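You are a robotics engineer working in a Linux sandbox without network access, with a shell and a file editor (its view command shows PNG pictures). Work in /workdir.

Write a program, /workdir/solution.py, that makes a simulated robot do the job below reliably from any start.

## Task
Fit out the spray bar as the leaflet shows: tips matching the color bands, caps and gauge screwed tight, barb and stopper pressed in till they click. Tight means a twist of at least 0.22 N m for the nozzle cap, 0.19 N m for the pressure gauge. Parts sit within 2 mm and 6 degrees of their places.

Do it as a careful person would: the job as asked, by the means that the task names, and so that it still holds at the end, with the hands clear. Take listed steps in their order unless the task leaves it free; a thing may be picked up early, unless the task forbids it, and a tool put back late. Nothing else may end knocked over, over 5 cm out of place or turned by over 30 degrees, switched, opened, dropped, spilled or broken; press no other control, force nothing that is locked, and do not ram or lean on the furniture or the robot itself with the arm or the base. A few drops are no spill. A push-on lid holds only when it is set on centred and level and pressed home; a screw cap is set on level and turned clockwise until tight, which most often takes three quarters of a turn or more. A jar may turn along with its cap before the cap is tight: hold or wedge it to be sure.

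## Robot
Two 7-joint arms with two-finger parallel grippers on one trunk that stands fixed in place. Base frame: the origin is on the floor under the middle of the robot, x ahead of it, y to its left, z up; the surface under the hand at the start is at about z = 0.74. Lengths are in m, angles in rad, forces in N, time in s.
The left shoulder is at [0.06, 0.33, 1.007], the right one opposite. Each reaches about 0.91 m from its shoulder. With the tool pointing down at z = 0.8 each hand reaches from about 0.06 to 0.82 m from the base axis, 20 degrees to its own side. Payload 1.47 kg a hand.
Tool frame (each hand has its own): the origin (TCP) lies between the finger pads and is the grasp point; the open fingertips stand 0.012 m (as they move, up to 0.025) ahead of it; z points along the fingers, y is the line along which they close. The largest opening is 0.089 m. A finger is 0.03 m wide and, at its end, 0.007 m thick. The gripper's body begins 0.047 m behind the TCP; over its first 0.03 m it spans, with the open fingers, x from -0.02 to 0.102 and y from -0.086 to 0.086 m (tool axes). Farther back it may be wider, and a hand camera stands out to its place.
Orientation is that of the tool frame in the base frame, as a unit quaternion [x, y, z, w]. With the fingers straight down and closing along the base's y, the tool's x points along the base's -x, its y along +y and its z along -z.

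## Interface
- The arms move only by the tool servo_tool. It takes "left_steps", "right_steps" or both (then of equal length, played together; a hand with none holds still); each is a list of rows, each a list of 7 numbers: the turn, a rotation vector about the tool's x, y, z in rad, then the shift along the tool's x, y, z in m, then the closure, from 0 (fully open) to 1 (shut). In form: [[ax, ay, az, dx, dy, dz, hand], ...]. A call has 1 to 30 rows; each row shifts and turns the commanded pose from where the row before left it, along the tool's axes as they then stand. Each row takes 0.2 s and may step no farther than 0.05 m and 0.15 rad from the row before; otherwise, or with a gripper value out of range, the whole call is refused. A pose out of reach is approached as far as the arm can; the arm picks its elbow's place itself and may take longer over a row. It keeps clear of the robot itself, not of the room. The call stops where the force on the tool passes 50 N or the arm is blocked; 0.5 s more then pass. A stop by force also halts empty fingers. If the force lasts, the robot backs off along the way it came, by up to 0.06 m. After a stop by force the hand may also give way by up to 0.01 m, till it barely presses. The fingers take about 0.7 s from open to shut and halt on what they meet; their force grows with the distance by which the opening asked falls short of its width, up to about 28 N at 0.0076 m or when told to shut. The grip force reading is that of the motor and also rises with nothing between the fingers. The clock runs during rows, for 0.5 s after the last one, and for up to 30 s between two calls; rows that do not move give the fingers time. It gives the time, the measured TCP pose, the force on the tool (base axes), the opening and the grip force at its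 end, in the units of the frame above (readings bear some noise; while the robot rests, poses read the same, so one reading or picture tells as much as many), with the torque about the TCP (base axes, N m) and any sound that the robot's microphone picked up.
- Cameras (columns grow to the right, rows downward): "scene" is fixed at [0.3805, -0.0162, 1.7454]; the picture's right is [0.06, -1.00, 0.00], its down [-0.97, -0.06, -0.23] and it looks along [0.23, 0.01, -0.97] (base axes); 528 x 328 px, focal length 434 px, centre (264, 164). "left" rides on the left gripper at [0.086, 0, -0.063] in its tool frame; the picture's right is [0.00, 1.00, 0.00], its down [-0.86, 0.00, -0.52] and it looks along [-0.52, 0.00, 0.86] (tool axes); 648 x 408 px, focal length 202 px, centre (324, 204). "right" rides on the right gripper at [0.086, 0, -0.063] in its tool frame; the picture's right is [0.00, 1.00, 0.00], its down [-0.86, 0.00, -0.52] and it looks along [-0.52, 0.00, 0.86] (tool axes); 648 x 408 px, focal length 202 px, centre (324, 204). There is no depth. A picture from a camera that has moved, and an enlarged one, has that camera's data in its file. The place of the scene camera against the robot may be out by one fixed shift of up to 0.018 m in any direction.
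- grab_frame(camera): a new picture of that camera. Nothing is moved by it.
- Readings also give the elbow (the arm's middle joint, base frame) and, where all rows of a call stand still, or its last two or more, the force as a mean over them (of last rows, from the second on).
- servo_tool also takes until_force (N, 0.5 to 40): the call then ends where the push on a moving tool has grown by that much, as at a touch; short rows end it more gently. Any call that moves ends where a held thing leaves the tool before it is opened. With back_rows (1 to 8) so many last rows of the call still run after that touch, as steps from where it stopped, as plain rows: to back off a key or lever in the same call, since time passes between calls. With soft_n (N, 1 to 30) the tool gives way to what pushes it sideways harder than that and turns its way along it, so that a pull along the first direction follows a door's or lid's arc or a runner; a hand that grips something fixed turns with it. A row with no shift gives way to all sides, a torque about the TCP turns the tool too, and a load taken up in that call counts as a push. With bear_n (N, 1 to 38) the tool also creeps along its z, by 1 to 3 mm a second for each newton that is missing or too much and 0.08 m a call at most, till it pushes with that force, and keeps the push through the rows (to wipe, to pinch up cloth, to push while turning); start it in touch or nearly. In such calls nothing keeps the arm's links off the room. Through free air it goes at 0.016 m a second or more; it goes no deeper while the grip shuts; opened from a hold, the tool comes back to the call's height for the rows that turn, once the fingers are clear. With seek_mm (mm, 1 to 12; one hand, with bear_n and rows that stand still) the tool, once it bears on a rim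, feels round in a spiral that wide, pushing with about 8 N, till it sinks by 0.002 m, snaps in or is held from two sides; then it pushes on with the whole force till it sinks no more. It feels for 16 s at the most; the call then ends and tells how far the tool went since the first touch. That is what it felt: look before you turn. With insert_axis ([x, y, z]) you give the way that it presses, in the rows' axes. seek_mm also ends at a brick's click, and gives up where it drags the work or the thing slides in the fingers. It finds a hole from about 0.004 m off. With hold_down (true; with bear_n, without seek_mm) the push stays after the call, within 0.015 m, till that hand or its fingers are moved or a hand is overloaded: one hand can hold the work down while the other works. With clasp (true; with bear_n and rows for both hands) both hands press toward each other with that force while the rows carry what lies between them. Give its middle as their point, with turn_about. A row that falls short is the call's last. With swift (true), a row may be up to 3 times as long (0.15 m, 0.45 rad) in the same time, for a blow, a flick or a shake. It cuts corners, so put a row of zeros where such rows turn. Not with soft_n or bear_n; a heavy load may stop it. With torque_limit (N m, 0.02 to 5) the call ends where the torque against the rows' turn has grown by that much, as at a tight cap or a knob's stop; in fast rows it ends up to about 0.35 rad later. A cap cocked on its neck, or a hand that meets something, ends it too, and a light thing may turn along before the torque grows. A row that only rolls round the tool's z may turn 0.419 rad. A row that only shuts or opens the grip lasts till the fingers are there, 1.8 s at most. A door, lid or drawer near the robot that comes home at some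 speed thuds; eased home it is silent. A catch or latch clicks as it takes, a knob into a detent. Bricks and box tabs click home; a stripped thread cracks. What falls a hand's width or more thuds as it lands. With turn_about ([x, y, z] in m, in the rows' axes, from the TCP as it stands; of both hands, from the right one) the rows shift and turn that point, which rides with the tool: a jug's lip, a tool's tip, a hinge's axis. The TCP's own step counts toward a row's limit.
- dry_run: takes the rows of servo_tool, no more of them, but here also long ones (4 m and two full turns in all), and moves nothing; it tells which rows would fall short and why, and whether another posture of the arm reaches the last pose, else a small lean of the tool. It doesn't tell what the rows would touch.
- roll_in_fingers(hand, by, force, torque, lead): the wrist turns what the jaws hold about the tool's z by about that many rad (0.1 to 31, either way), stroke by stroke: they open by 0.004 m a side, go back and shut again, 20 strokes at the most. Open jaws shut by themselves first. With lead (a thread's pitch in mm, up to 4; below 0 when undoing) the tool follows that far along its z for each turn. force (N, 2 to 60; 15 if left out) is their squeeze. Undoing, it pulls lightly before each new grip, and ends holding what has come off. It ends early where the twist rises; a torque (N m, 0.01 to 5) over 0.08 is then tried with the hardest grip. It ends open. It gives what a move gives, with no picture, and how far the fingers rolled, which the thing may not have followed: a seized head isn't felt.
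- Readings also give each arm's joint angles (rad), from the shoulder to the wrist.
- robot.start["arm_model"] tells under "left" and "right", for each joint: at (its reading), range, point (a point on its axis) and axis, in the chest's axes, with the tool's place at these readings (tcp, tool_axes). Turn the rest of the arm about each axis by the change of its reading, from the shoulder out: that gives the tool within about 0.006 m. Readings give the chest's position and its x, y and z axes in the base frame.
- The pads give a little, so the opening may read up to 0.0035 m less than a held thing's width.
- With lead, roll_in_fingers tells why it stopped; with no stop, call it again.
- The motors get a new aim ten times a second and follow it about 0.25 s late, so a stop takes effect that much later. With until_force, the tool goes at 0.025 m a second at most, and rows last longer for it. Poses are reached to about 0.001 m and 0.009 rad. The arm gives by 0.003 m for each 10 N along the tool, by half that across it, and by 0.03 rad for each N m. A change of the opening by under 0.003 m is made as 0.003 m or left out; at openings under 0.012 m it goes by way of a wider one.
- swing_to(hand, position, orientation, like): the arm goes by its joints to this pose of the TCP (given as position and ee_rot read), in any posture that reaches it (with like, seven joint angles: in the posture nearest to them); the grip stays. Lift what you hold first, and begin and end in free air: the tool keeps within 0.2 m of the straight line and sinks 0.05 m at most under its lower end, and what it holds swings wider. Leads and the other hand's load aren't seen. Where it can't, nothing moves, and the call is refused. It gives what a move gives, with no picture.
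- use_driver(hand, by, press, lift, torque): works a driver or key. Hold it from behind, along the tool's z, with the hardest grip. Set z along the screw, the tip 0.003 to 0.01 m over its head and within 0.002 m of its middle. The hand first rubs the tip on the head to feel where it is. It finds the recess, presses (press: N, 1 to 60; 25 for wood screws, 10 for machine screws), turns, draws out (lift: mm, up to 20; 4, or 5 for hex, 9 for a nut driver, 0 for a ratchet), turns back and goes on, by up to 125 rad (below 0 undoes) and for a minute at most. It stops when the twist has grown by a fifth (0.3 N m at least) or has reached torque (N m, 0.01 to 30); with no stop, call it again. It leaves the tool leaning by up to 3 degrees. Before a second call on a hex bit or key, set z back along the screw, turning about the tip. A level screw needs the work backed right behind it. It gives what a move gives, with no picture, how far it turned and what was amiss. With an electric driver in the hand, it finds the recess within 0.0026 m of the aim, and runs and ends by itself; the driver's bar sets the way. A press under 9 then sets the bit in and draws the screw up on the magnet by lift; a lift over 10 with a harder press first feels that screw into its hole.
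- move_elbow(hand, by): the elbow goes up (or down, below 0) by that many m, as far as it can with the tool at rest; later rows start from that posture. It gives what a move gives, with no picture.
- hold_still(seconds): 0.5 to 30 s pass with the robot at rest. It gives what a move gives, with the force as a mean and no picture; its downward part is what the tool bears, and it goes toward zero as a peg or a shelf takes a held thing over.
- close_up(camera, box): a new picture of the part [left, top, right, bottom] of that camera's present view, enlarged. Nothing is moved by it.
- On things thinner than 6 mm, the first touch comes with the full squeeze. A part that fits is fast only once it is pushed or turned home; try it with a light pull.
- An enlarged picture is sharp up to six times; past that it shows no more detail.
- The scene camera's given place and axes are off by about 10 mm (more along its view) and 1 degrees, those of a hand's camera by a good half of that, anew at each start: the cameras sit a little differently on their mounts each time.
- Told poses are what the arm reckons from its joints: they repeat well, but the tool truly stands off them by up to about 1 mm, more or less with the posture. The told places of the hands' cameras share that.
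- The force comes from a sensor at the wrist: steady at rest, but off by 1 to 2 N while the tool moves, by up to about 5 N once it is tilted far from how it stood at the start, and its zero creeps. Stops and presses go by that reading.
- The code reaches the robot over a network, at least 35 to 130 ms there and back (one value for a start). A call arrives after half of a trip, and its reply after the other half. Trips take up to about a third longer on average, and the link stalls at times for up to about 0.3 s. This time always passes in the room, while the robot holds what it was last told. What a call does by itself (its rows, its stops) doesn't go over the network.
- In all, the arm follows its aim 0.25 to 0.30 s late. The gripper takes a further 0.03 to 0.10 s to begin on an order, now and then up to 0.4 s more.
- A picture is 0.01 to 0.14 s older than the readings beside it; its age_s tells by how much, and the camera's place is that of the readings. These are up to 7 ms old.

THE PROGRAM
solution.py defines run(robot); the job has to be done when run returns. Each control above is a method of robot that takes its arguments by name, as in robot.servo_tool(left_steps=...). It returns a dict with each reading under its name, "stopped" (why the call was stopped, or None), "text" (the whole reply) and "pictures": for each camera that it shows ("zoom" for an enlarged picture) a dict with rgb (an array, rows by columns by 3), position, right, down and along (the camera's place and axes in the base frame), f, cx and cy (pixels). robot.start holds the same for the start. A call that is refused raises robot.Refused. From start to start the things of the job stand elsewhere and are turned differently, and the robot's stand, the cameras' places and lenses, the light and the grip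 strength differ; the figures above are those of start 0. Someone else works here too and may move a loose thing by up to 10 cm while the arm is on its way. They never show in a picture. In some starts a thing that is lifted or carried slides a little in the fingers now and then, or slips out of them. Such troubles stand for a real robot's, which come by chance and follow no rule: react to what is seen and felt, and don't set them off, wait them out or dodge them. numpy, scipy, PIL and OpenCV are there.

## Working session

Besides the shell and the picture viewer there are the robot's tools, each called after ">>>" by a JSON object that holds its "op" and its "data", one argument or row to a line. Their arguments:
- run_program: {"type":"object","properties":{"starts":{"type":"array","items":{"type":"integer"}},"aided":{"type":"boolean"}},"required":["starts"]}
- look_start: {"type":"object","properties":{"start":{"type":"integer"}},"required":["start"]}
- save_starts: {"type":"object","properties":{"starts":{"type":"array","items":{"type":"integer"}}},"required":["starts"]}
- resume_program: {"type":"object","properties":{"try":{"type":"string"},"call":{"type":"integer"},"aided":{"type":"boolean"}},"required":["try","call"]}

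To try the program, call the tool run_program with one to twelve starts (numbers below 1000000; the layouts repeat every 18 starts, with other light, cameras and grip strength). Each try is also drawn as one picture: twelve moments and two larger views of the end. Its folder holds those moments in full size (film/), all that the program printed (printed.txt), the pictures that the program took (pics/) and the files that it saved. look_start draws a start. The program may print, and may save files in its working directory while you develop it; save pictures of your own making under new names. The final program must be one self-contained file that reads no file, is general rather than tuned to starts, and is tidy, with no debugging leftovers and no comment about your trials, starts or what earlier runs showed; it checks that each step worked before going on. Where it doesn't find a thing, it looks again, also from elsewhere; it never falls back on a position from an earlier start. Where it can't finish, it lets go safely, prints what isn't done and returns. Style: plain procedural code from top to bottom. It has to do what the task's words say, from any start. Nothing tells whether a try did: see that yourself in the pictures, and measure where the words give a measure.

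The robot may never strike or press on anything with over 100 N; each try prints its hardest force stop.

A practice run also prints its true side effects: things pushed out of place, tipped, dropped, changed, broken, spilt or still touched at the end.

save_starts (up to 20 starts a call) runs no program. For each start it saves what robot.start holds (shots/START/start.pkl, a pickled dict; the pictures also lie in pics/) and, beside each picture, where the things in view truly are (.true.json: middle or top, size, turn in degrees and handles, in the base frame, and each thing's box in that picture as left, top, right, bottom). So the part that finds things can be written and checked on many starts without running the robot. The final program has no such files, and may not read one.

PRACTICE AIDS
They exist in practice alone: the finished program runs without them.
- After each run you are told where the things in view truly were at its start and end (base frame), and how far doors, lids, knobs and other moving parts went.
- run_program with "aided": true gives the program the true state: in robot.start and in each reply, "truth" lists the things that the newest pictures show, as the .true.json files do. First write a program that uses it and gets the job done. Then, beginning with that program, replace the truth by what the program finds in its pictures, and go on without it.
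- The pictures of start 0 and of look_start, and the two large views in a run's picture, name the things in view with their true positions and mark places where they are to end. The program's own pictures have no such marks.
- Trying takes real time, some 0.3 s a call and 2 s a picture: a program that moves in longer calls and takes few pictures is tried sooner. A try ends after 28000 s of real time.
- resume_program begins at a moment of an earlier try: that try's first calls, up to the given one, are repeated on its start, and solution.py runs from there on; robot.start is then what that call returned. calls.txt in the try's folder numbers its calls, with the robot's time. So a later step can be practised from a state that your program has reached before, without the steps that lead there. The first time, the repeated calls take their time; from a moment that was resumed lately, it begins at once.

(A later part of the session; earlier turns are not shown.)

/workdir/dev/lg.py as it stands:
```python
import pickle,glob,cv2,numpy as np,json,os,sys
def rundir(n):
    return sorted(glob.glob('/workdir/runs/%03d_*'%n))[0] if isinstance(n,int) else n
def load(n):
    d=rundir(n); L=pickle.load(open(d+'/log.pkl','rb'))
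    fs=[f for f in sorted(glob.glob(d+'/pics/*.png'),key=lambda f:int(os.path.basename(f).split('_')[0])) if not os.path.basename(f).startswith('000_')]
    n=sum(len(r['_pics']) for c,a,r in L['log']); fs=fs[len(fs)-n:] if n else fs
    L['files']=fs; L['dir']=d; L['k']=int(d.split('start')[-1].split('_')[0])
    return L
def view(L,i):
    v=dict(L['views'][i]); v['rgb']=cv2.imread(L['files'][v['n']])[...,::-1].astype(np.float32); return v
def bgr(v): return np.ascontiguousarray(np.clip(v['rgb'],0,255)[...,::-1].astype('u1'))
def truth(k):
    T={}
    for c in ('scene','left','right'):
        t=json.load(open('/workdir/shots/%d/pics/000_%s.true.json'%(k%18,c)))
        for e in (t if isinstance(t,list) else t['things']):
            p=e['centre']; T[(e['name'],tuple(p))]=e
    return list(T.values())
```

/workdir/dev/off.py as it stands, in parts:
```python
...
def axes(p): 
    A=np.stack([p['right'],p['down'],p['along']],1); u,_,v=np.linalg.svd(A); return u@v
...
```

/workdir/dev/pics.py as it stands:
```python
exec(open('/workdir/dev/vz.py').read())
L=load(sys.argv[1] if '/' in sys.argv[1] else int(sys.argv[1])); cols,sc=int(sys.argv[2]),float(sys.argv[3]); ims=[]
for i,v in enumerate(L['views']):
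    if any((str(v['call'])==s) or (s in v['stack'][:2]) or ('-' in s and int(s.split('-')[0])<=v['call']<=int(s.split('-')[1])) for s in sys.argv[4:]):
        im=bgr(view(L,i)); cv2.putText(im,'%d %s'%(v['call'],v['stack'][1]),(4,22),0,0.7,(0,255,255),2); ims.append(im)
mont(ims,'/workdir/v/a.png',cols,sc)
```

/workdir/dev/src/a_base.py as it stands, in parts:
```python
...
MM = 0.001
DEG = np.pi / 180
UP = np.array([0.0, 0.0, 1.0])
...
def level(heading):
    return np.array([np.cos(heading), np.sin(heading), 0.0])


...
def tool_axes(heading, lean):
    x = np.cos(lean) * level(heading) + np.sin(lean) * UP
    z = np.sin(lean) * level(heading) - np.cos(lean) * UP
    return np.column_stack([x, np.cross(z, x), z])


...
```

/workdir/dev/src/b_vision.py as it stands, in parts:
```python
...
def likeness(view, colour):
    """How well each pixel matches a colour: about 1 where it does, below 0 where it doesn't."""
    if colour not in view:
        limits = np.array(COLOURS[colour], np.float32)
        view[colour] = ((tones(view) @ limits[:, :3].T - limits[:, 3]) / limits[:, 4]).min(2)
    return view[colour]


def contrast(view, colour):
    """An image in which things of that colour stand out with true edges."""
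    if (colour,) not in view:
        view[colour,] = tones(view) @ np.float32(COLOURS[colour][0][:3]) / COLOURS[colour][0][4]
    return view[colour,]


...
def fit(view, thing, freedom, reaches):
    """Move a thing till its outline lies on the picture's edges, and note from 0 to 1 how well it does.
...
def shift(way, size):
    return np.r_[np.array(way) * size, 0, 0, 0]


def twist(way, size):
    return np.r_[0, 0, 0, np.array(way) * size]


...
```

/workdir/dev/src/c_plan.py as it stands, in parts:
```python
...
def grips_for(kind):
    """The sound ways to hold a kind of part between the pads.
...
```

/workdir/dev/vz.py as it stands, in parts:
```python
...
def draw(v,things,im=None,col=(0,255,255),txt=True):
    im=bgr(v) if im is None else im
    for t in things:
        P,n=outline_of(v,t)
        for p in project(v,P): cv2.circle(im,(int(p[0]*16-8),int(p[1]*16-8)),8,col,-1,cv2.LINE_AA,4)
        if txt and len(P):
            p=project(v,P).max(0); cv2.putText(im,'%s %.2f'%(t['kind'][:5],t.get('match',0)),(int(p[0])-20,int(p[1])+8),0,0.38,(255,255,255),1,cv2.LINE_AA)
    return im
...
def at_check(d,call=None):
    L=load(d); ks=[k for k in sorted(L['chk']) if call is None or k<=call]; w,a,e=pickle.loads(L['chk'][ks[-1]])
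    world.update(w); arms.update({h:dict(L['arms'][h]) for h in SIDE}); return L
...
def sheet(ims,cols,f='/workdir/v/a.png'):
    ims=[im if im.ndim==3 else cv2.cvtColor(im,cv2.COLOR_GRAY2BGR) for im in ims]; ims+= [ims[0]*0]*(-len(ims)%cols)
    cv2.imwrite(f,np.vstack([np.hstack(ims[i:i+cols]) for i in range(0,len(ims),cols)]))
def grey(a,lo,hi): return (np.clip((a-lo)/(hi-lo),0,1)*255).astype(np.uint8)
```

View /workdir/v/a.png

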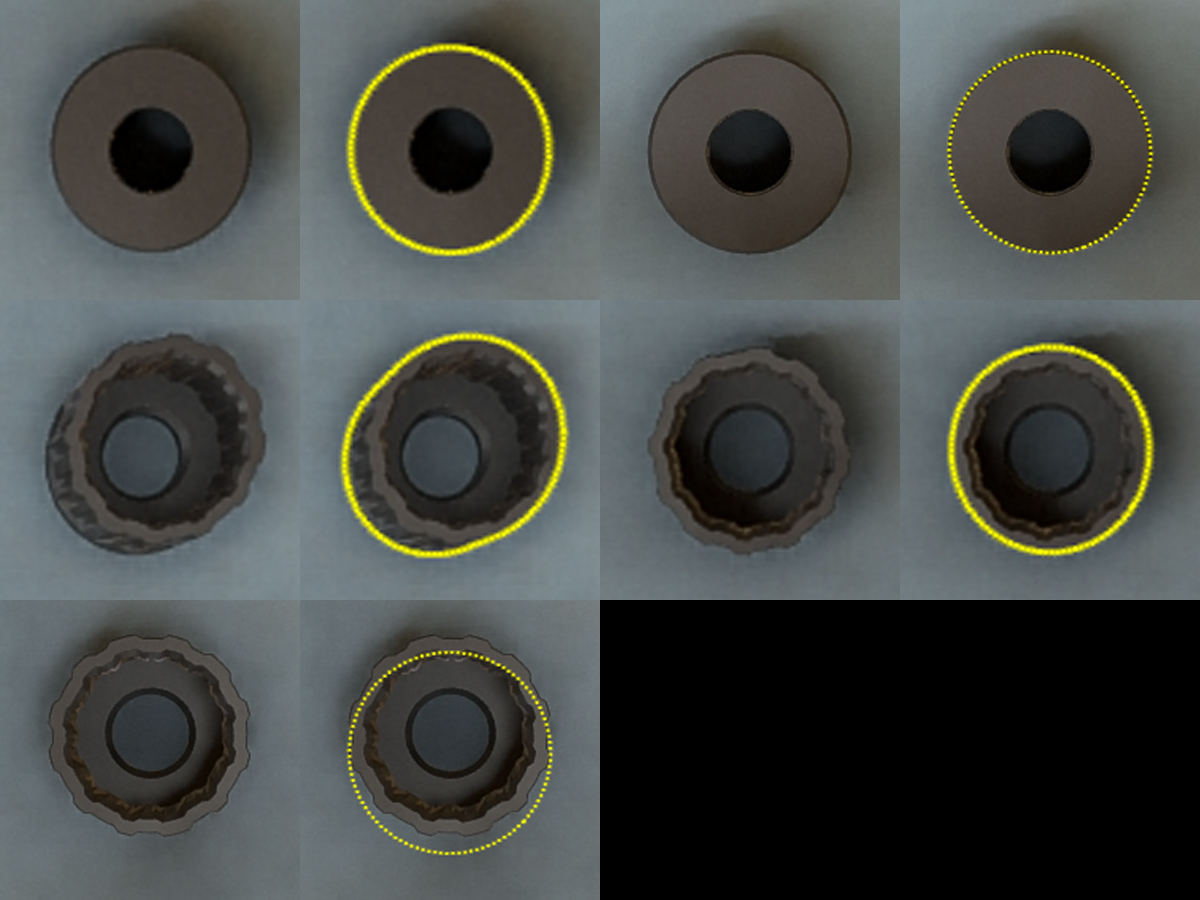

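```bash
cd /workdir; sed -n '/ 764 feed/,$p' runs/031_start75/notes.txt | cut -c1-150 | head -40; echo; grep -n -A28 'TROUBLE' runs/031_start64/notes.txt | cut -c1-150 | head -70
```

```text
 995 764 feed [0.0, 0.0] True -15.8 17.59 [0.7, 0.1] [-0.2, 0.7, 0.2]
 997 765 bear 10.0 {} 1.9 [-0.1, 0.1, -15.1] [-5.3, 0.3, 9.8] 32.9  
 998 766 bear 2.0 {'soft_n': 3.0} 1.8 [-0.9, 0.0, -15.2] [-0.2, 0.1, 2.6] 32.9  
 998 766 sought -0.6 2.39 [-0.8, -0.1]
1016 767 bear 10.0 {'seek_mm': 4} 17.2 [-1.2, -1.1, 0.2] [8.5, 2.7, 4.7] 32.9  
1017 768 bear 2.0 {'soft_n': 3.0} 1.7 [-1.0, -0.6, 0.1] [4.1, 1.5, 1.4] 32.9  
1017 768 sought -0.72 2.49 [-1.6, -0.6]
1021 771 feed [3.0, 0.0] True -0.87 2.69 [1.0, -0.9] [-1.0, 0.7, 0.5]
1023 772 bear 10.0 {} 2.0 [-0.8, -0.4, -0.4] [-8.2, 1.8, 9.1] 32.9  
1024 773 bear 2.0 {'soft_n': 3.0} 1.7 [-1.9, -0.5, -0.5] [0.6, 0.3, 2.5] 32.9  
1024 773 sought -0.48 2.29 [0.1, -1.0]
1041 774 bear 10.0 {'seek_mm': 4} 17.0 [-0.3, -0.5, 0.0] [-0.2, 1.9, 7.9] 32.9  
1043 775 bear 2.0 {'soft_n': 3.0} 1.8 [-1.1, -0.2, 0.1] [1.2, 2.6, 2.0] 32.9  
1043 775 sought -0.6 2.39 [-0.8, -1.1]
1048 778 feed [-1.5, 2.6] True -0.9 2.69 [-0.8, 1.2] [0.5, -0.9, 1.0]
1050 779 bear 10.0 {} 2.0 [0.9, -1.0, 0.0] [-2.6, -1.6, 9.4] 32.9  
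1052 780 bear 2.0 {'soft_n': 3.0} 1.7 [0.5, -1.0, 0.0] [2.2, -1.7, 2.0] 32.9  
1052 780 sought -0.9 2.69 [-0.9, 1.1]
1069 781 bear 10.0 {'seek_mm': 4} 17.2 [0.4, -2.0, -0.3] [1.8, 1.0, 4.9] 32.9  
1070 782 bear 2.0 {'soft_n': 3.0} 1.8 [-0.2, -2.2, -0.2] [2.3, 1.9, 2.3] 32.9  
1070 782 sought -0.7 2.49 [-1.1, -0.8]
1074 785 feed [-1.5, -2.6] True -0.49 2.29 [-0.8, -1.0] [0.5, 0.9, 0.8]
1076 786 bear 10.0 {} 1.9 [1.7, 1.0, -0.1] [-3.8, 0.7, 9.8] 32.9  
1078 787 bear 2.0 {'soft_n': 3.0} 1.8 [0.9, 0.9, 0.3] [1.2, 0.4, 2.9] 32.9  
1078 787 sought -0.8 2.59 [-0.6, -1.2]
1095 788 bear 10.0 {'seek_mm': 4} 17.3 [2.5, 0.5, 0.0] [-2.2, 3.7, 5.8] 32.9  
1097 789 bear 2.0 {'soft_n': 3.0} 1.8 [1.2, -0.4, 0.1] [0.3, 2.8, 1.2] 32.9  
1097 789 sought -0.81 2.69 [-0.3, -1.6]
1097 789 TROUBLE the cap does not go into its port [0.7, -0.3, 0.9]
1108 795 set [-0.6, 1.6, -0.2] [-0.2, 0.3, 0.9]
1116 803 close [('cap', 0.45)]
1116 803 PLAN cap [549.3, -130.3] 0  right 1.59 [80.0, 30.0, 0.0, 30.0] 1.5 0.0 0.76
1122 808 hover cap [1.1, -0.6, 0.0] 0.55
1128 811 down False [0.0, -0.1, -0.4] [0.0, 0.0, 0.0]
1130 813 shut 32.9 28.1 [0.0, -0.1, 0.0]
1137 819 held cap [2.6, 0.0] 0.76 slid [2.1, -0.1, -2.3] -0.18 0.8 32.9
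1137 820 port red tip [-0.2, -0.7] 0.47
1141 823 feed [0.0, 0.0] True -13.81 14.98 [0.2, 1.0] [-0.9, 0.5, 1.4]
1143 824 bear 10.0 {} 1.9 [0.1, 0.9, -0.3] [-5.8, 2.2, 10.4] 32.9  
1145 825 bear 2.0 {'soft_n': 3.0} 1.8 [-0.6, 1.1, -0.3] [1.4, 0.5, 2.9] 32.9  

33: 234 179 TROUBLE the right arm stopped on its way: stopped in row 1 (right hand): the held thing left the tool; the commanded pose is now the measu
34- 239 186 sits strainer [-0.5, 1.6, 0.3] 0.2
35- 294 226 close []
36- 294 226 PLAN strainer [655.9, -204.1] 83 relay right 14.54 [140.1, -12.0, 145.0, -12.0] -4.5 22.0 0.6
37- 318 232 hover strainer [-0.5, -0.9, 0.0] 0.85
38- 325 234 down False [0.0, 0.1, -0.6] [0.4, -0.1, -0.1]
39- 327 236 shut 18.4 27.9 [0.6, 0.0, -0.2]
40- 339 242 set [-0.5, -0.1, 0.1] [0.5, 0.0, -0.1]
41- 360 254 close [('strainer', 0.64)]
42- 360 254 PLAN strainer [441.3, 123.1] 83 relay left 2.15 [-33.9, -28.0, -60.0, 55.0] 8.5 -20.0 1.0
43- 364 259 hover strainer [-0.3, -0.2, 0.0] 0.71
44- 370 261 down False [0.0, 0.3, -0.7] [-0.5, -0.4, 0.5]
45- 372 263 shut 18.4 27.9 [-0.4, -0.2, 0.6]
46- 380 269 held strainer [0.0, 0.0] 0.98 slid [-0.1, 0.0, -0.1] 0.37 0.98 18.4
47- 384 271 set [1.0, 0.0, 1.2] [1.1, 0.4, 0.7]
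48- 396 280 close [('strainer', 0.83)]
49- 396 280 PLAN strainer [591.0, -70.6] 0  left 0.64 [-40.0, 40.0, -40.0, 40.0] 21.5 -4.0 1.0
50- 401 285 hover strainer [-6.3, -1.5, 0.0] 0.07
51: 401 285 TROUBLE the strainer is not where it was seen [0.6, 0.0, 0.8]
52- 409 292 sits strainer [-0.8, 0.0, -0.2] 0.29
53- 467 329 close [('strainer', 0.65)]
54- 467 329 PLAN strainer [605.9, -66.7] 83 relay right 5.45 [10.5, 2.0, 35.0, 2.0] 5.5 -22.0 1.0
55- 477 334 hover strainer [-0.7, -0.6, 0.0] 0.73
56- 482 336 down False [-0.1, -0.1, 0.0] [0.4, 0.3, -0.1]
57- 484 338 shut 18.4 28.1 [0.3, 0.1, 0.0]
58- 493 344 set [0.2, -0.2, 0.6] [0.0, -0.1, -0.4]
59- 502 352 close [('strainer', 0.54)]
60- 502 352 PLAN strainer [450.7, -79.8] 83 relay right 1.69 [35.0, -18.0, 50.0, 65.0] 13.5 -18.0 1.0
61- 507 357 hover strainer [-0.6, 0.3, 0.0] 0.81
62- 513 359 down True [0.1, 0.6, -0.1] [-0.4, -0.7, 1.8]
63- 514 360 shut 18.4 27.6 [0.2, 0.0, 1.3]
64- 522 366 held strainer [0.3, 0.0] 0.98 slid [-2.4, 0.0, -0.7] 6.56 0.88 18.4
65- 526 368 set [0.0, 0.9, 0.5] [-1.0, 0.4, -2.7]
66- 537 377 close [('strainer', 0.76)]
67- 537 377 PLAN strainer [441.2, 110.9] 0  right 0.21 [50.0, 30.0, 10.0, 30.0] 21.5 0.0 1.0
68- 542 382 hover strainer [-0.4, -0.7, 0.0] 0.92
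69- 546 384 down False [-0.5, 0.4, 0.4] [-0.4, 0.5, -2.1]
70- 548 386 shut 18.4 28.3 [-0.3, 0.6, -1.8]
71- 557 392 held strainer [0.4, 0.0] 0.85 slid [0.6, -0.1, -1.8] -2.86 0.94 18.4
72- 557 393 port nozzle [-0.2, 0.3] 0.81
73- 566 397 feed [0.0, 0.0] False 17.9 2.74 [0.3, 0.0] [0.0, 0.3, -1.5]
74- 572 404 sits strainer [-0.6, 0.5, 1.4] 0.99
75- 586 414 close [('gasket', 0.78)]
76- 586 414 PLAN gasket [590.1, 220.1] 0  right 1.83 [50.0, 35.0, 30.0, 35.0] -0.5 -2.0 0.73
77- 604 423 hover gasket [-0.2, 0.3, 0.0] 0.92
78- 609 425 down False [-0.3, -0.4, 0.3] [-0.5, 0.6, -1.9]
79- 611 427 shut 18.0 12.1 [-0.3, 0.2, -2.2]
--
91: 660 465 TROUBLE the right arm stopped on its way: stopped in row 6 (right hand): the held thing left the tool; the commanded pose is now the measu
92- 672 473 sits gasket [-0.8, -0.3, 1.0] 0.0
93- 729 510 close [('gasket', 0.54)]
94- 729 510 PLAN gasket [591.9, 114.7] 0  left 3.72 [-70.0, 30.0, -30.0, 30.0] 0.5 0.0 0.38
95- 736 515 hover gasket [-0.3, 1.9, 0.0] 0.19
96: 736 515 TROUBLE the gasket is not where it was seen [0.6, 0.2, 0.8]
97- 744 522 sits gasket [-0.5, -0.6, 1.6] 0.0
98- 806 562 close [('gasket', 0.78)]
99- 806 562 PLAN gasket [598.6, 254.9] 0  left 3.76 [-60.0, 30.0, -30.0, 30.0] 0.5 0.0 0.38
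100- 811 567 hover gasket [-0.1, 0.2, 0.0] 0.87
101- 817 570 down True [0.4, 0.5, -0.2] [0.3, -0.2, 0.6]
102- 818 571 shut 18.4 12.0 [0.4, 0.0, 0.5]
103- 826 577 held gasket [-0.3, 0.0] 0.86 slid [-0.1, -0.1, 1.2] 6.6 0.96 18.4
104- 826 578 port nozzle [0.0, -0.8] 0.69
105- 834 584 feed [0.0, 0.0] True 0.2 0.34 [0.1, -0.2] [0.4, 0.5, 0.8]
106- 839 591 sits gasket [0.0, -0.4, 8.9] 0.9
107- 849 599 bear 25.0 {'soft_n': 3.0} 3.0 [1.0, -0.1, -7.1] [-1.9, 1.4, 24.2] 0.0  
108- 851 600 bear 2.0 {'soft_n': 3.0} 2.2 [1.4, -0.3, -6.9] [1.7, -0.4, 4.0] 0.0  
109- 851 600 tamp 6.32 -0.78 [1.4, -0.2] [-30.0, 30.0] 
110- 852 601 PLAN gasket [589.7, 169.8] 0  left 1.84 [-60.0, 30.0, -30.0, 30.0] -0.5 0.0 0.67
111- 864 607 hover gasket [0.2, 0.1, 0.0] 0.92
112- 870 610 down False [0.1, 0.6, -0.1] [0.5, 0.1, 0.3]
```

```bash
cd /workdir; sed -n '/PLAN gauge/,$p' runs/031_start64/notes.txt | cut -c1-210 | grep -v ' bear ' | head -70; echo; sed -n '/ 823 feed/,$p' runs/031_start75/notes.txt | cut -c1-150 | grep -v 'bear\|sought' | head -30
```

```text
1525 1087 PLAN gauge [555.8, -100.1] 180 relay right 4.31 [40.0, -30.0, 35.0, 60.0] 28.5 0.0 0.9
1537 1092 hover gauge [1.9, 1.8, 0.0] 0.73
1543 1094 down False [-0.8, -0.6, -0.9] [1.0, -0.5, 1.1]
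1545 1096 shut 49.6 27.8 [0.4, -0.1, 1.6]
1556 1102 set [0.6, 0.2, 1.4] [0.1, 0.8, -3.4]
1575 1114 close [('gauge', 0.52)]
1575 1114 PLAN gauge [529.5, 12.6] 90  left 2.67 [34.3, -25.0, -20.0, 65.0] 16.5 -12.0 1.0
1582 1119 hover gauge [0.0, -0.2, 0.0] 0.53
1588 1122 down False [-0.2, 0.1, -0.7] [0.7, -1.2, 0.1]
1591 1124 shut 49.6 27.5 [1.0, -1.5, 0.2]
1598 1128 DRY 1 4 left hand would fall short: row 4 (row 4: the arm is stretched; short by 0.002 m and 0.122 rad; another posture of the arm reaches the last pose) [-0.4, 0.5, 0.7, 2.2, -3.1, 0.5, 2.7]
1602 1130 REFUSED swing_to was refused: it found no way th [1.0, 0.4, -0.9, 1.6, -2.6, -0.8, 2.7]
1602 1131 REFUSED swing_to was refused: it found no way th [1.0, 0.4, -0.9, 1.6, -2.6, -0.8, 2.7]
1602 1132 REFUSED swing_to was refused: it found no way th [1.0, 0.4, -0.9, 1.6, -2.6, -0.8, 2.7]
1602 1133 REFUSED swing_to was refused: it found no way th [1.0, 0.4, -0.9, 1.6, -2.6, -0.8, 2.7]
1602 1134 REFUSED swing_to was refused: it found no way th [1.0, 0.4, -0.9, 1.6, -2.6, -0.8, 2.7]
1604 1136 REFUSED swing_to was refused: it found no way th [1.0, 0.4, -0.9, 1.6, -2.6, -0.8, 2.7]
1604 1137 REFUSED swing_to was refused: it found no way th [1.0, 0.4, -0.9, 1.6, -2.6, -0.8, 2.7]
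1604 1138 REFUSED swing_to was refused: it found no way th [1.0, 0.4, -0.9, 1.6, -2.6, -0.8, 2.7]
1604 1139 REFUSED swing_to was refused: it found no way th [1.0, 0.4, -0.9, 1.6, -2.6, -0.8, 2.7]
1604 1140 REFUSED swing_to was refused: it found no way th [1.0, 0.4, -0.9, 1.6, -2.6, -0.8, 2.7]
1607 1141 SHORT [-0.8, -1.0, -1.3] [0.4, 1.0, -0.6, 0.5, -2.6, -1.6, 3.0]
1607 1142 REFUSED swing_to was refused: it found no way th [0.4, 1.0, -0.6, 0.5, -2.6, -1.6, 3.0]
1607 1143 REFUSED swing_to was refused: it found no way th [0.4, 1.0, -0.6, 0.5, -2.6, -1.6, 3.0]
1607 1144 REFUSED swing_to was refused: it found no way th [0.4, 1.0, -0.6, 0.5, -2.6, -1.6, 3.0]
1607 1145 REFUSED swing_to was refused: it found no way th [0.4, 1.0, -0.6, 0.5, -2.6, -1.6, 3.0]
1607 1146 REFUSED swing_to was refused: it found no way th [0.4, 1.0, -0.6, 0.5, -2.6, -1.6, 3.0]
1609 1148 REFUSED swing_to was refused: it found no way th [0.4, 1.0, -0.6, 0.5, -2.6, -1.7, 3.0]
1609 1149 REFUSED swing_to was refused: it found no way th [0.4, 1.0, -0.6, 0.5, -2.6, -1.7, 3.0]
1609 1150 REFUSED swing_to was refused: it found no way th [0.4, 1.0, -0.6, 0.5, -2.6, -1.7, 3.0]
1609 1151 REFUSED swing_to was refused: it found no way th [0.4, 1.0, -0.6, 0.5, -2.6, -1.7, 3.0]
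1609 1152 REFUSED swing_to was refused: it found no way th [0.4, 1.0, -0.6, 0.5, -2.6, -1.7, 3.0]
1611 1154 REFUSED swing_to was refused: it found no way th [1.0, 0.4, -0.9, 1.6, -2.6, -0.8, 2.7]
1611 1155 REFUSED swing_to was refused: it found no way th [1.0, 0.4, -0.9, 1.6, -2.6, -0.8, 2.7]
1611 1156 REFUSED swing_to was refused: it found no way th [1.0, 0.4, -0.9, 1.6, -2.6, -0.8, 2.7]
1611 1157 REFUSED swing_to was refused: it found no way th [1.0, 0.4, -0.9, 1.6, -2.6, -0.8, 2.7]
1611 1158 REFUSED swing_to was refused: it found no way th [1.0, 0.4, -0.9, 1.6, -2.6, -0.8, 2.7]
1614 1159 SHORT [-0.6, 0.5, -0.4] [0.4, 1.0, -0.6, 0.5, -2.6, -1.7, 3.0]
1614 1160 REFUSED swing_to was refused: it found no way th [0.4, 1.0, -0.6, 0.5, -2.6, -1.7, 3.0]
1614 1161 REFUSED swing_to was refused: it found no way th [0.4, 1.0, -0.6, 0.5, -2.6, -1.7, 3.0]
1614 1162 REFUSED swing_to was refused: it found no way th [0.4, 1.0, -0.6, 0.5, -2.6, -1.7, 3.0]
1614 1163 REFUSED swing_to was refused: it found no way th [0.4, 1.0, -0.6, 0.5, -2.6, -1.7, 3.0]
1614 1164 REFUSED swing_to was refused: it found no way th [0.4, 1.0, -0.6, 0.5, -2.6, -1.7, 3.0]
1621 1167 held gauge [1.3, 0.1] 0.62 slid [0.6, 0.2, -2.4] 1.09 0.79 49.1
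1621 1168 port gauge port [1.3, -0.9] 0.98
1628 1173 feed [0.0, 0.0] True -1.48 17.91 [-0.4, 0.4] [-0.6, 0.0, -0.2]
1632 1175 sought 2.61 13.81 [-1.1, 0.8]
1651 1177 sought 4.17 11.7 [-0.3, 0.4]
1656 1180 turn 60.24 -1.0 5.68 [4.7, -4.5, 5.1] 0.03 False 
1660 1182 TROUBLE the left arm does not reach its pose [0.7, 0.1, 0.8]
1673 1190 sits gauge [0.3, 1.1, 0.8] 0.74
1673 1190 PLAN gauge [701.5, 114.2] 0 relay left 15.14 [-20.0, 5.0, 325.0, 55.0] 9.5 0.0 1.0
1708 1195 hover gauge [-1.2, 0.9, 0.0] 0.79
1715 1198 down False [0.3, -0.2, 0.7] [0.4, -0.7, 0.1]
1717 1200 shut 49.6 27.3 [0.3, -0.8, 0.1]
1720 1203 TROUBLE the left arm stopped on its way: stopped in row 4 (left hand): the force on the tool passed its limit at 52 N (the readings are from after the stop); the commanded pose is now the measured one
1724 1206 TROUBLE safe the left arm stopped on its way: stopped in row 4 (left hand): the force on the tool passed its limit at 50 N (the readings are from after the stop); the commanded pose is now the measure
1727 1209 TROUBLE safe the left arm stopped on its way: stopped in row 6 (left hand): the held thing left the tool; the commanded pose is now the measured one
1733 1216 sits gauge [-1.4, 0.7, 4.3] 0.77
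1733 1216 PLAN gauge [701.5, 114.2] 0 relay left 15.14 [-20.0, 5.0, 325.0, 55.0] 9.5 0.0 1.0
1768 1221 hover gauge [-1.4, 0.7, 0.0] 0.75
1775 1224 down False [0.5, 0.3, -0.1] [0.7, -1.1, 0.7]
1777 1226 shut 49.6 28.2 [0.0, -0.6, 0.3]
1788 1232 set [0.7, -0.1, 0.4] [0.7, -0.5, 0.4]
1799 1241 close []
1808 1248 close [('barb', 0.78)]
1808 1248 TROUBLE none gauge None
1857 1284 close [('gauge', 0.45)]
1857 1284 PLAN gauge [532.7, -78.1] 50  right 1.2 [141.4, -15.0, 30.0, 35.0] 16.5 0.0 1.0
1866 1289 hover gauge [0.9, -1.8, 0.0] 0.35

1141 823 feed [0.0, 0.0] True -13.81 14.98 [0.2, 1.0] [-0.9, 0.5, 1.4]
1178 834 feed [3.0, 0.0] True -0.88 2.08 [1.6, 0.5] [-3.2, -0.3, 1.3]
1194 841 feed [-1.5, 2.6] True -0.62 1.78 [-1.2, 1.1] [2.8, -1.4, 0.8]
1220 848 feed [-1.5, -2.6] True -0.62 1.78 [-0.7, -0.7] [0.6, 0.8, 1.0]
1243 852 TROUBLE the cap does not go into its port [0.7, -0.3, 0.9]
1254 858 set [-0.1, 1.0, -0.2] [-0.3, 0.1, 0.5]
1262 866 close [('cap', 0.46)]
1262 866 PLAN cap [550.0, -132.1] 0  right 1.59 [80.0, 30.0, 0.0, 30.0] 1.5 0.0 0.76
1268 871 hover cap [2.0, 1.1, 0.0] 0.52
1273 873 down False [-0.1, 0.0, 0.5] [-0.2, 0.2, 0.2]
1275 875 shut 32.9 27.6 [-0.4, 0.3, 0.8]
1282 881 held cap [1.7, 0.0] 0.82 slid [1.2, 0.1, -2.3] -0.15 0.82 32.9
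1282 882 port red tip [0.0, 0.5] 0.69
1288 885 feed [0.0, 0.0] True -0.89 1.78 [-0.3, 0.2] [0.0, 0.3, 0.5]
1313 892 feed [3.0, 0.0] True -0.89 1.78 [0.8, -0.8] [-0.9, 0.5, 0.3]
1339 899 feed [-1.5, 2.6] True -0.7 1.58 [-1.5, 0.2] [3.3, -0.8, 0.0]
1366 906 feed [-1.5, -2.6] True -0.6 1.48 [0.0, -1.4] [0.6, 2.4, 0.4]
1378 910 TROUBLE the cap does not go into its port [0.7, -0.3, 0.9]
1389 916 set [0.1, 0.7, -0.1] [0.4, -0.3, 1.0]
1396 924 close [('cap', 0.47)]
1396 924 PLAN cap [550.3, -131.6] 0  right 1.59 [80.0, 30.0, 0.0, 30.0] 1.5 0.0 0.76
1402 929 hover cap [1.0, -0.1, 0.0] 0.55
1407 931 down False [0.0, -0.4, -0.5] [0.4, -0.1, 0.5]
1409 933 shut 32.9 28.0 [0.1, -0.3, 0.4]
1417 939 held cap [3.4, 0.0] 0.82 slid [3.4, -0.1, -0.5] -2.1 0.83 32.9
1417 940 port red tip [0.2, -0.4] 0.73
1423 943 feed [0.0, 0.0] True -0.6 1.89 [-0.1, -0.4] [-0.1, 0.2, 0.5]
1440 950 feed [3.0, 0.0] True -0.4 1.69 [1.0, 0.1] [-3.1, 0.3, 1.2]
1466 957 feed [-1.5, 2.6] True -0.33 1.59 [-1.5, 0.4] [1.1, 0.2, 0.9]
1492 964 feed [-1.5, -2.6] True -0.72 1.99 [-0.6, -0.8] [-0.2, 2.2, 0.9]
```

```bash
cd /workdir; grep -h ' held \(gauge\|barb\|stopper\)' runs/03[01]_start*/notes.txt | awk '{print $4, $7, $(NF-1)}' | sort | awk '{a[$1]=a[$1]" "$2"/"$3} END{for(k in a) print k, a[k]}'; sed -n '/PLAN gauge/,$p' runs/031_start66/notes.txt | cut -c1-190 | grep -v ' bear \|REFUSED' | head -40
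```

```text
gauge  0.13/0.06 0.27/0.29 0.41/0.61 0.42/0.55 0.46/0.74 0.52/0.67 0.54/0.85 0.54/0.85 0.55/0.73 0.56/0.61 0.58/0.88 0.59/0.83 0.59/0.89 0.62/0.63 0.62/0.75 0.62/0.79 0.63/0.64 0.64/0.87 0.65/0.71 0.71/0.74 0.72/0.74 0.74/0.76 0.76/0.76 0.77/0.78 0.87/1.0
stopper  0.43/0.46 0.43/0.58 0.46/0.5 0.5/0.51 0.5/0.57 0.51/0.52 0.53/0.54 0.54/0.51 0.54/0.56 0.54/0.6 0.54/0.66 0.55/0.59 0.56/0.61 0.57/0.61 0.6/0.57 0.62/0.71 0.64/0.67 0.64/0.71 0.65/0.74 0.66/0.74 0.66/0.75 0.67/0.71 0.7/0.73 0.71/0.79 0.77/0.78 0.78/0.81 0.82/0.83
barb  0.47/0.52 0.47/0.92 0.49/0.68 0.5/0.57 0.51/0.52 0.51/0.68 0.53/0.51 0.54/0.53 0.81/0.95 0.82/0.98 0.84/0.91 0.86/0.86 0.87/0.83 0.89/0.88 0.9/0.95 0.91/0.95 0.91/0.97 0.93/0.91 0.95/0.98 0.95/0.98 0.97/0.96 0.98/0.98
1302 908 PLAN gauge [703.4, -147.9] 0  left 0.78 [-40.0, 35.0, -10.0, 35.0] 16.5 0.0 1.0
1323 917 hover gauge [1.2, 0.2, 0.0] 0.8
1330 921 down False [0.4, 0.5, -0.4] [0.4, -0.1, -1.2]
1332 923 shut 49.2 28.2 [0.2, -0.4, -1.2]
1341 929 held gauge [-0.4, 0.9] 0.27 slid [2.4, -1.5, 0.8] 0.62 0.29 49.6
1341 930 port gauge port [1.4, 0.7] 0.68
1348 936 feed [0.0, 0.0] True -6.7 23.21 [1.9, 0.3] [0.2, -0.2, -1.3]
1352 938 sought -6.81 23.31 [1.3, 0.3]
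1361 940 sought -6.81 23.31 [1.7, -7.3]
1364 943 feed [3.0, 0.0] True -6.9 23.41 [3.3, 0.5] [0.2, -0.3, -1.0]
1368 945 sought -6.9 23.41 [4.7, 0.1]
1379 947 sought -6.91 23.41 [0.8, -10.0]
1383 950 feed [-1.5, 2.6] True -6.9 23.41 [-1.4, 3.5] [0.3, -0.2, -0.5]
1386 952 sought -6.9 23.41 [0.1, 3.4]
1396 954 sought -6.4 22.91 [2.2, 16.5]
1400 957 feed [-1.5, -2.6] True -6.7 23.21 [-1.9, -4.3] [0.5, -0.1, -0.4]
1404 959 sought -6.81 23.31 [-1.6, -4.7]
1414 961 sought -6.7 23.21 [-3.2, -16.6]
1414 961 TROUBLE the gauge does not go into its port [0.8, 0.1, 0.9]
1423 967 held gauge [-0.4, -0.4] 0.41 slid [5.5, -0.3, -5.9] -7.96 0.61 49.2
1427 969 set [6.4, -4.2, -1.1] [0.4, 0.0, -1.1]
1437 977 close []
1437 977 PLAN gauge [516.5, 7.7] 50  left 0.18 [-38.8, -20.0, -10.0, 30.0] 16.5 0.0 1.0
1442 982 hover gauge [1.3, 0.4, 0.0] 0.36
1448 984 down False [0.2, -1.1, 0.3] [0.0, 0.2, -0.6]
1451 986 shut 50.7 27.6 [-0.7, 0.8, 2.0]
1459 992 held gauge [-0.1, -2.0] 0.13 slid [-1.6, -2.3, 3.0] 2.18 0.06 45.2
1459 992 TROUBLE the gauge has slipped out [0.8, 0.2, 0.9]
1464 999 sits gauge [1.1, -0.2, 0.1] 0.01
1515 1035 close [('barb', 0.75)]
1515 1035 TROUBLE none gauge None
1573 1072 close []
1584 1079 close [('barb', 0.71)]
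1584 1079 TROUBLE none gauge None
1639 1116 close [('barb', 0.75)]
1639 1116 TROUBLE none gauge None
1703 1154 close [('barb', 0.7)]
1703 1154 TROUBLE none gauge None
```

```bash
cd /workdir; python3 dev/pics.py runs/031_start66 2 0.9 929 967 977 992
```

```text
(no output)
```

View /workdir/v/a.png

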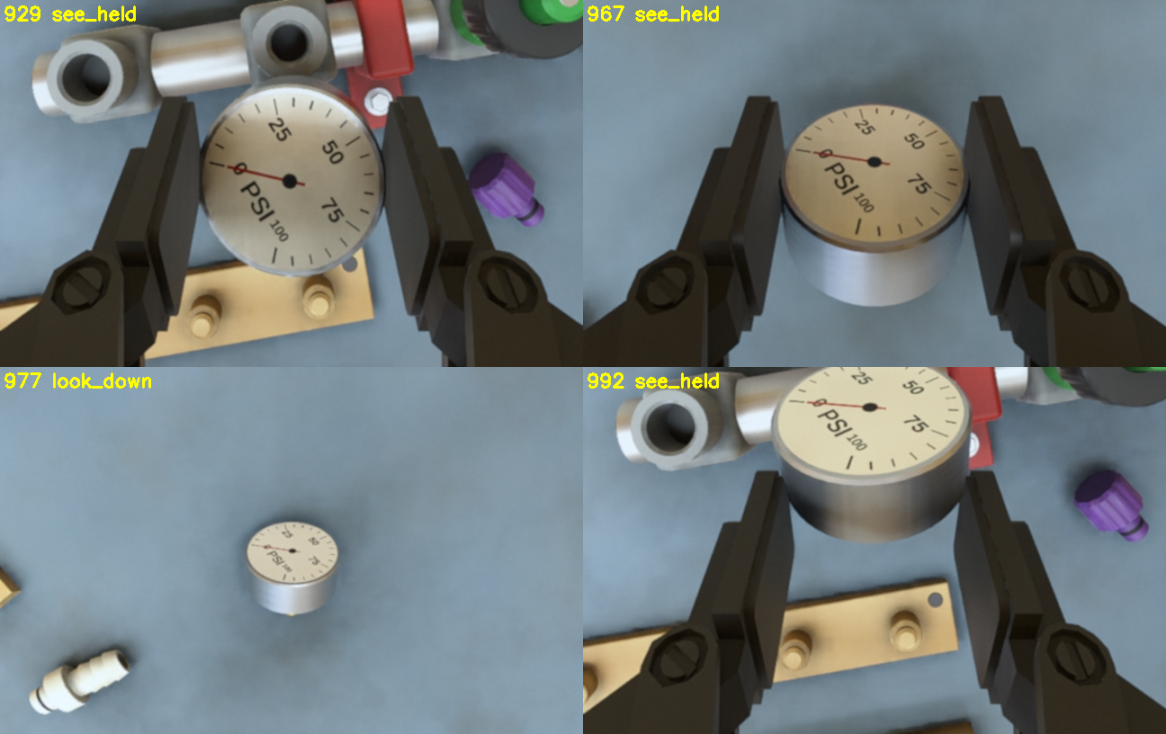

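```bash
cd /workdir; cat > dev/t42.py <<'E'
exec(open('/workdir/dev/vz.py').read())
L=at_check('runs/031_start66',929)
ims=[]
for i,v in enumerate(L['views']):
    if v['call'] in (929,967,992):
        v=view(L,i); place,axes=v['tool']; heading=np.arctan2(axes[0,1],-axes[1,1])
        sideways=level(heading+np.pi/2)
        res=[]
        for dz in (0,-8,-16,8):
          for dx in (-8,0,8,16):
            for tilt in (0,-20,20,45):
                g={'kind':'gauge','axes':Rotation.from_rotvec(sideways*tilt*DEG).as_matrix()}
                c=place+axes@np.array([0,0,0.0])+UP*dz*MM+level(heading)*dx*MM
                g['foot']=c-g['axes'][:,2]*0.033
                f=fit(v,g,[shift(level(heading),0.004),shift(sideways,0.002),shift(UP,0.005),twist(sideways,8*DEG)],(5,3,1.5,0.8,0.4))
                res.append(f)
        res.sort(key=lambda f:-f['match'])
        for f in res[:3]: print(v['call'],round(f['match'],2),((f['foot']+f['axes'][:,2]*0.033-place)@tool_axes(heading,0)*(1,1,-1)/MM).round(1),np.degrees(np.arcsin(f['axes'][:,2]@level(heading))).round(1))
        ims+= [draw(v,res[:1]),grey(likeness(v,'white'),-1,1),grey(contrast(v,'white'),-1,3)]
sheet([cv2.resize(im,None,fx=0.65,fy=0.65) for im in ims],3)
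g=[gg for gg in [grips_for('gauge')]][0]
k=np.flatnonzero((np.abs(g['lean']-35*DEG)<0.01)&(np.abs(g['lowest']-0.0165)<0.0005)&(np.abs(g['ahead'])<1e-4))
print(g['foot'][k]@tool_axes(0,35*DEG).T/MM+[0,0,33])
E
python3 dev/t42.py
```

```text
929 0.72 [ -0.4  -0.5 -26.5] 34.3
929 0.66 [  0.2  -0.4 -22.5] 40.2
929 0.64 [  5.7  -0.5 -18.7] 62.1
967 0.63 [ -1.5  -0.1 -18.3] 54.5
967 0.63 [ -1.7  -0.1 -18.6] 53.7
967 0.61 [  8.6  -1.  -25.2] -33.2
992 0.33 [16.5  2.2  3.8] -11.1
992 0.32 [15.6  1.9  1.2] 19.6
992 0.31 [14.5 -0.6  6.1] 38.4
[[ 5.36968673e-16  0.00000000e+00 -1.06178707e+01]]
```

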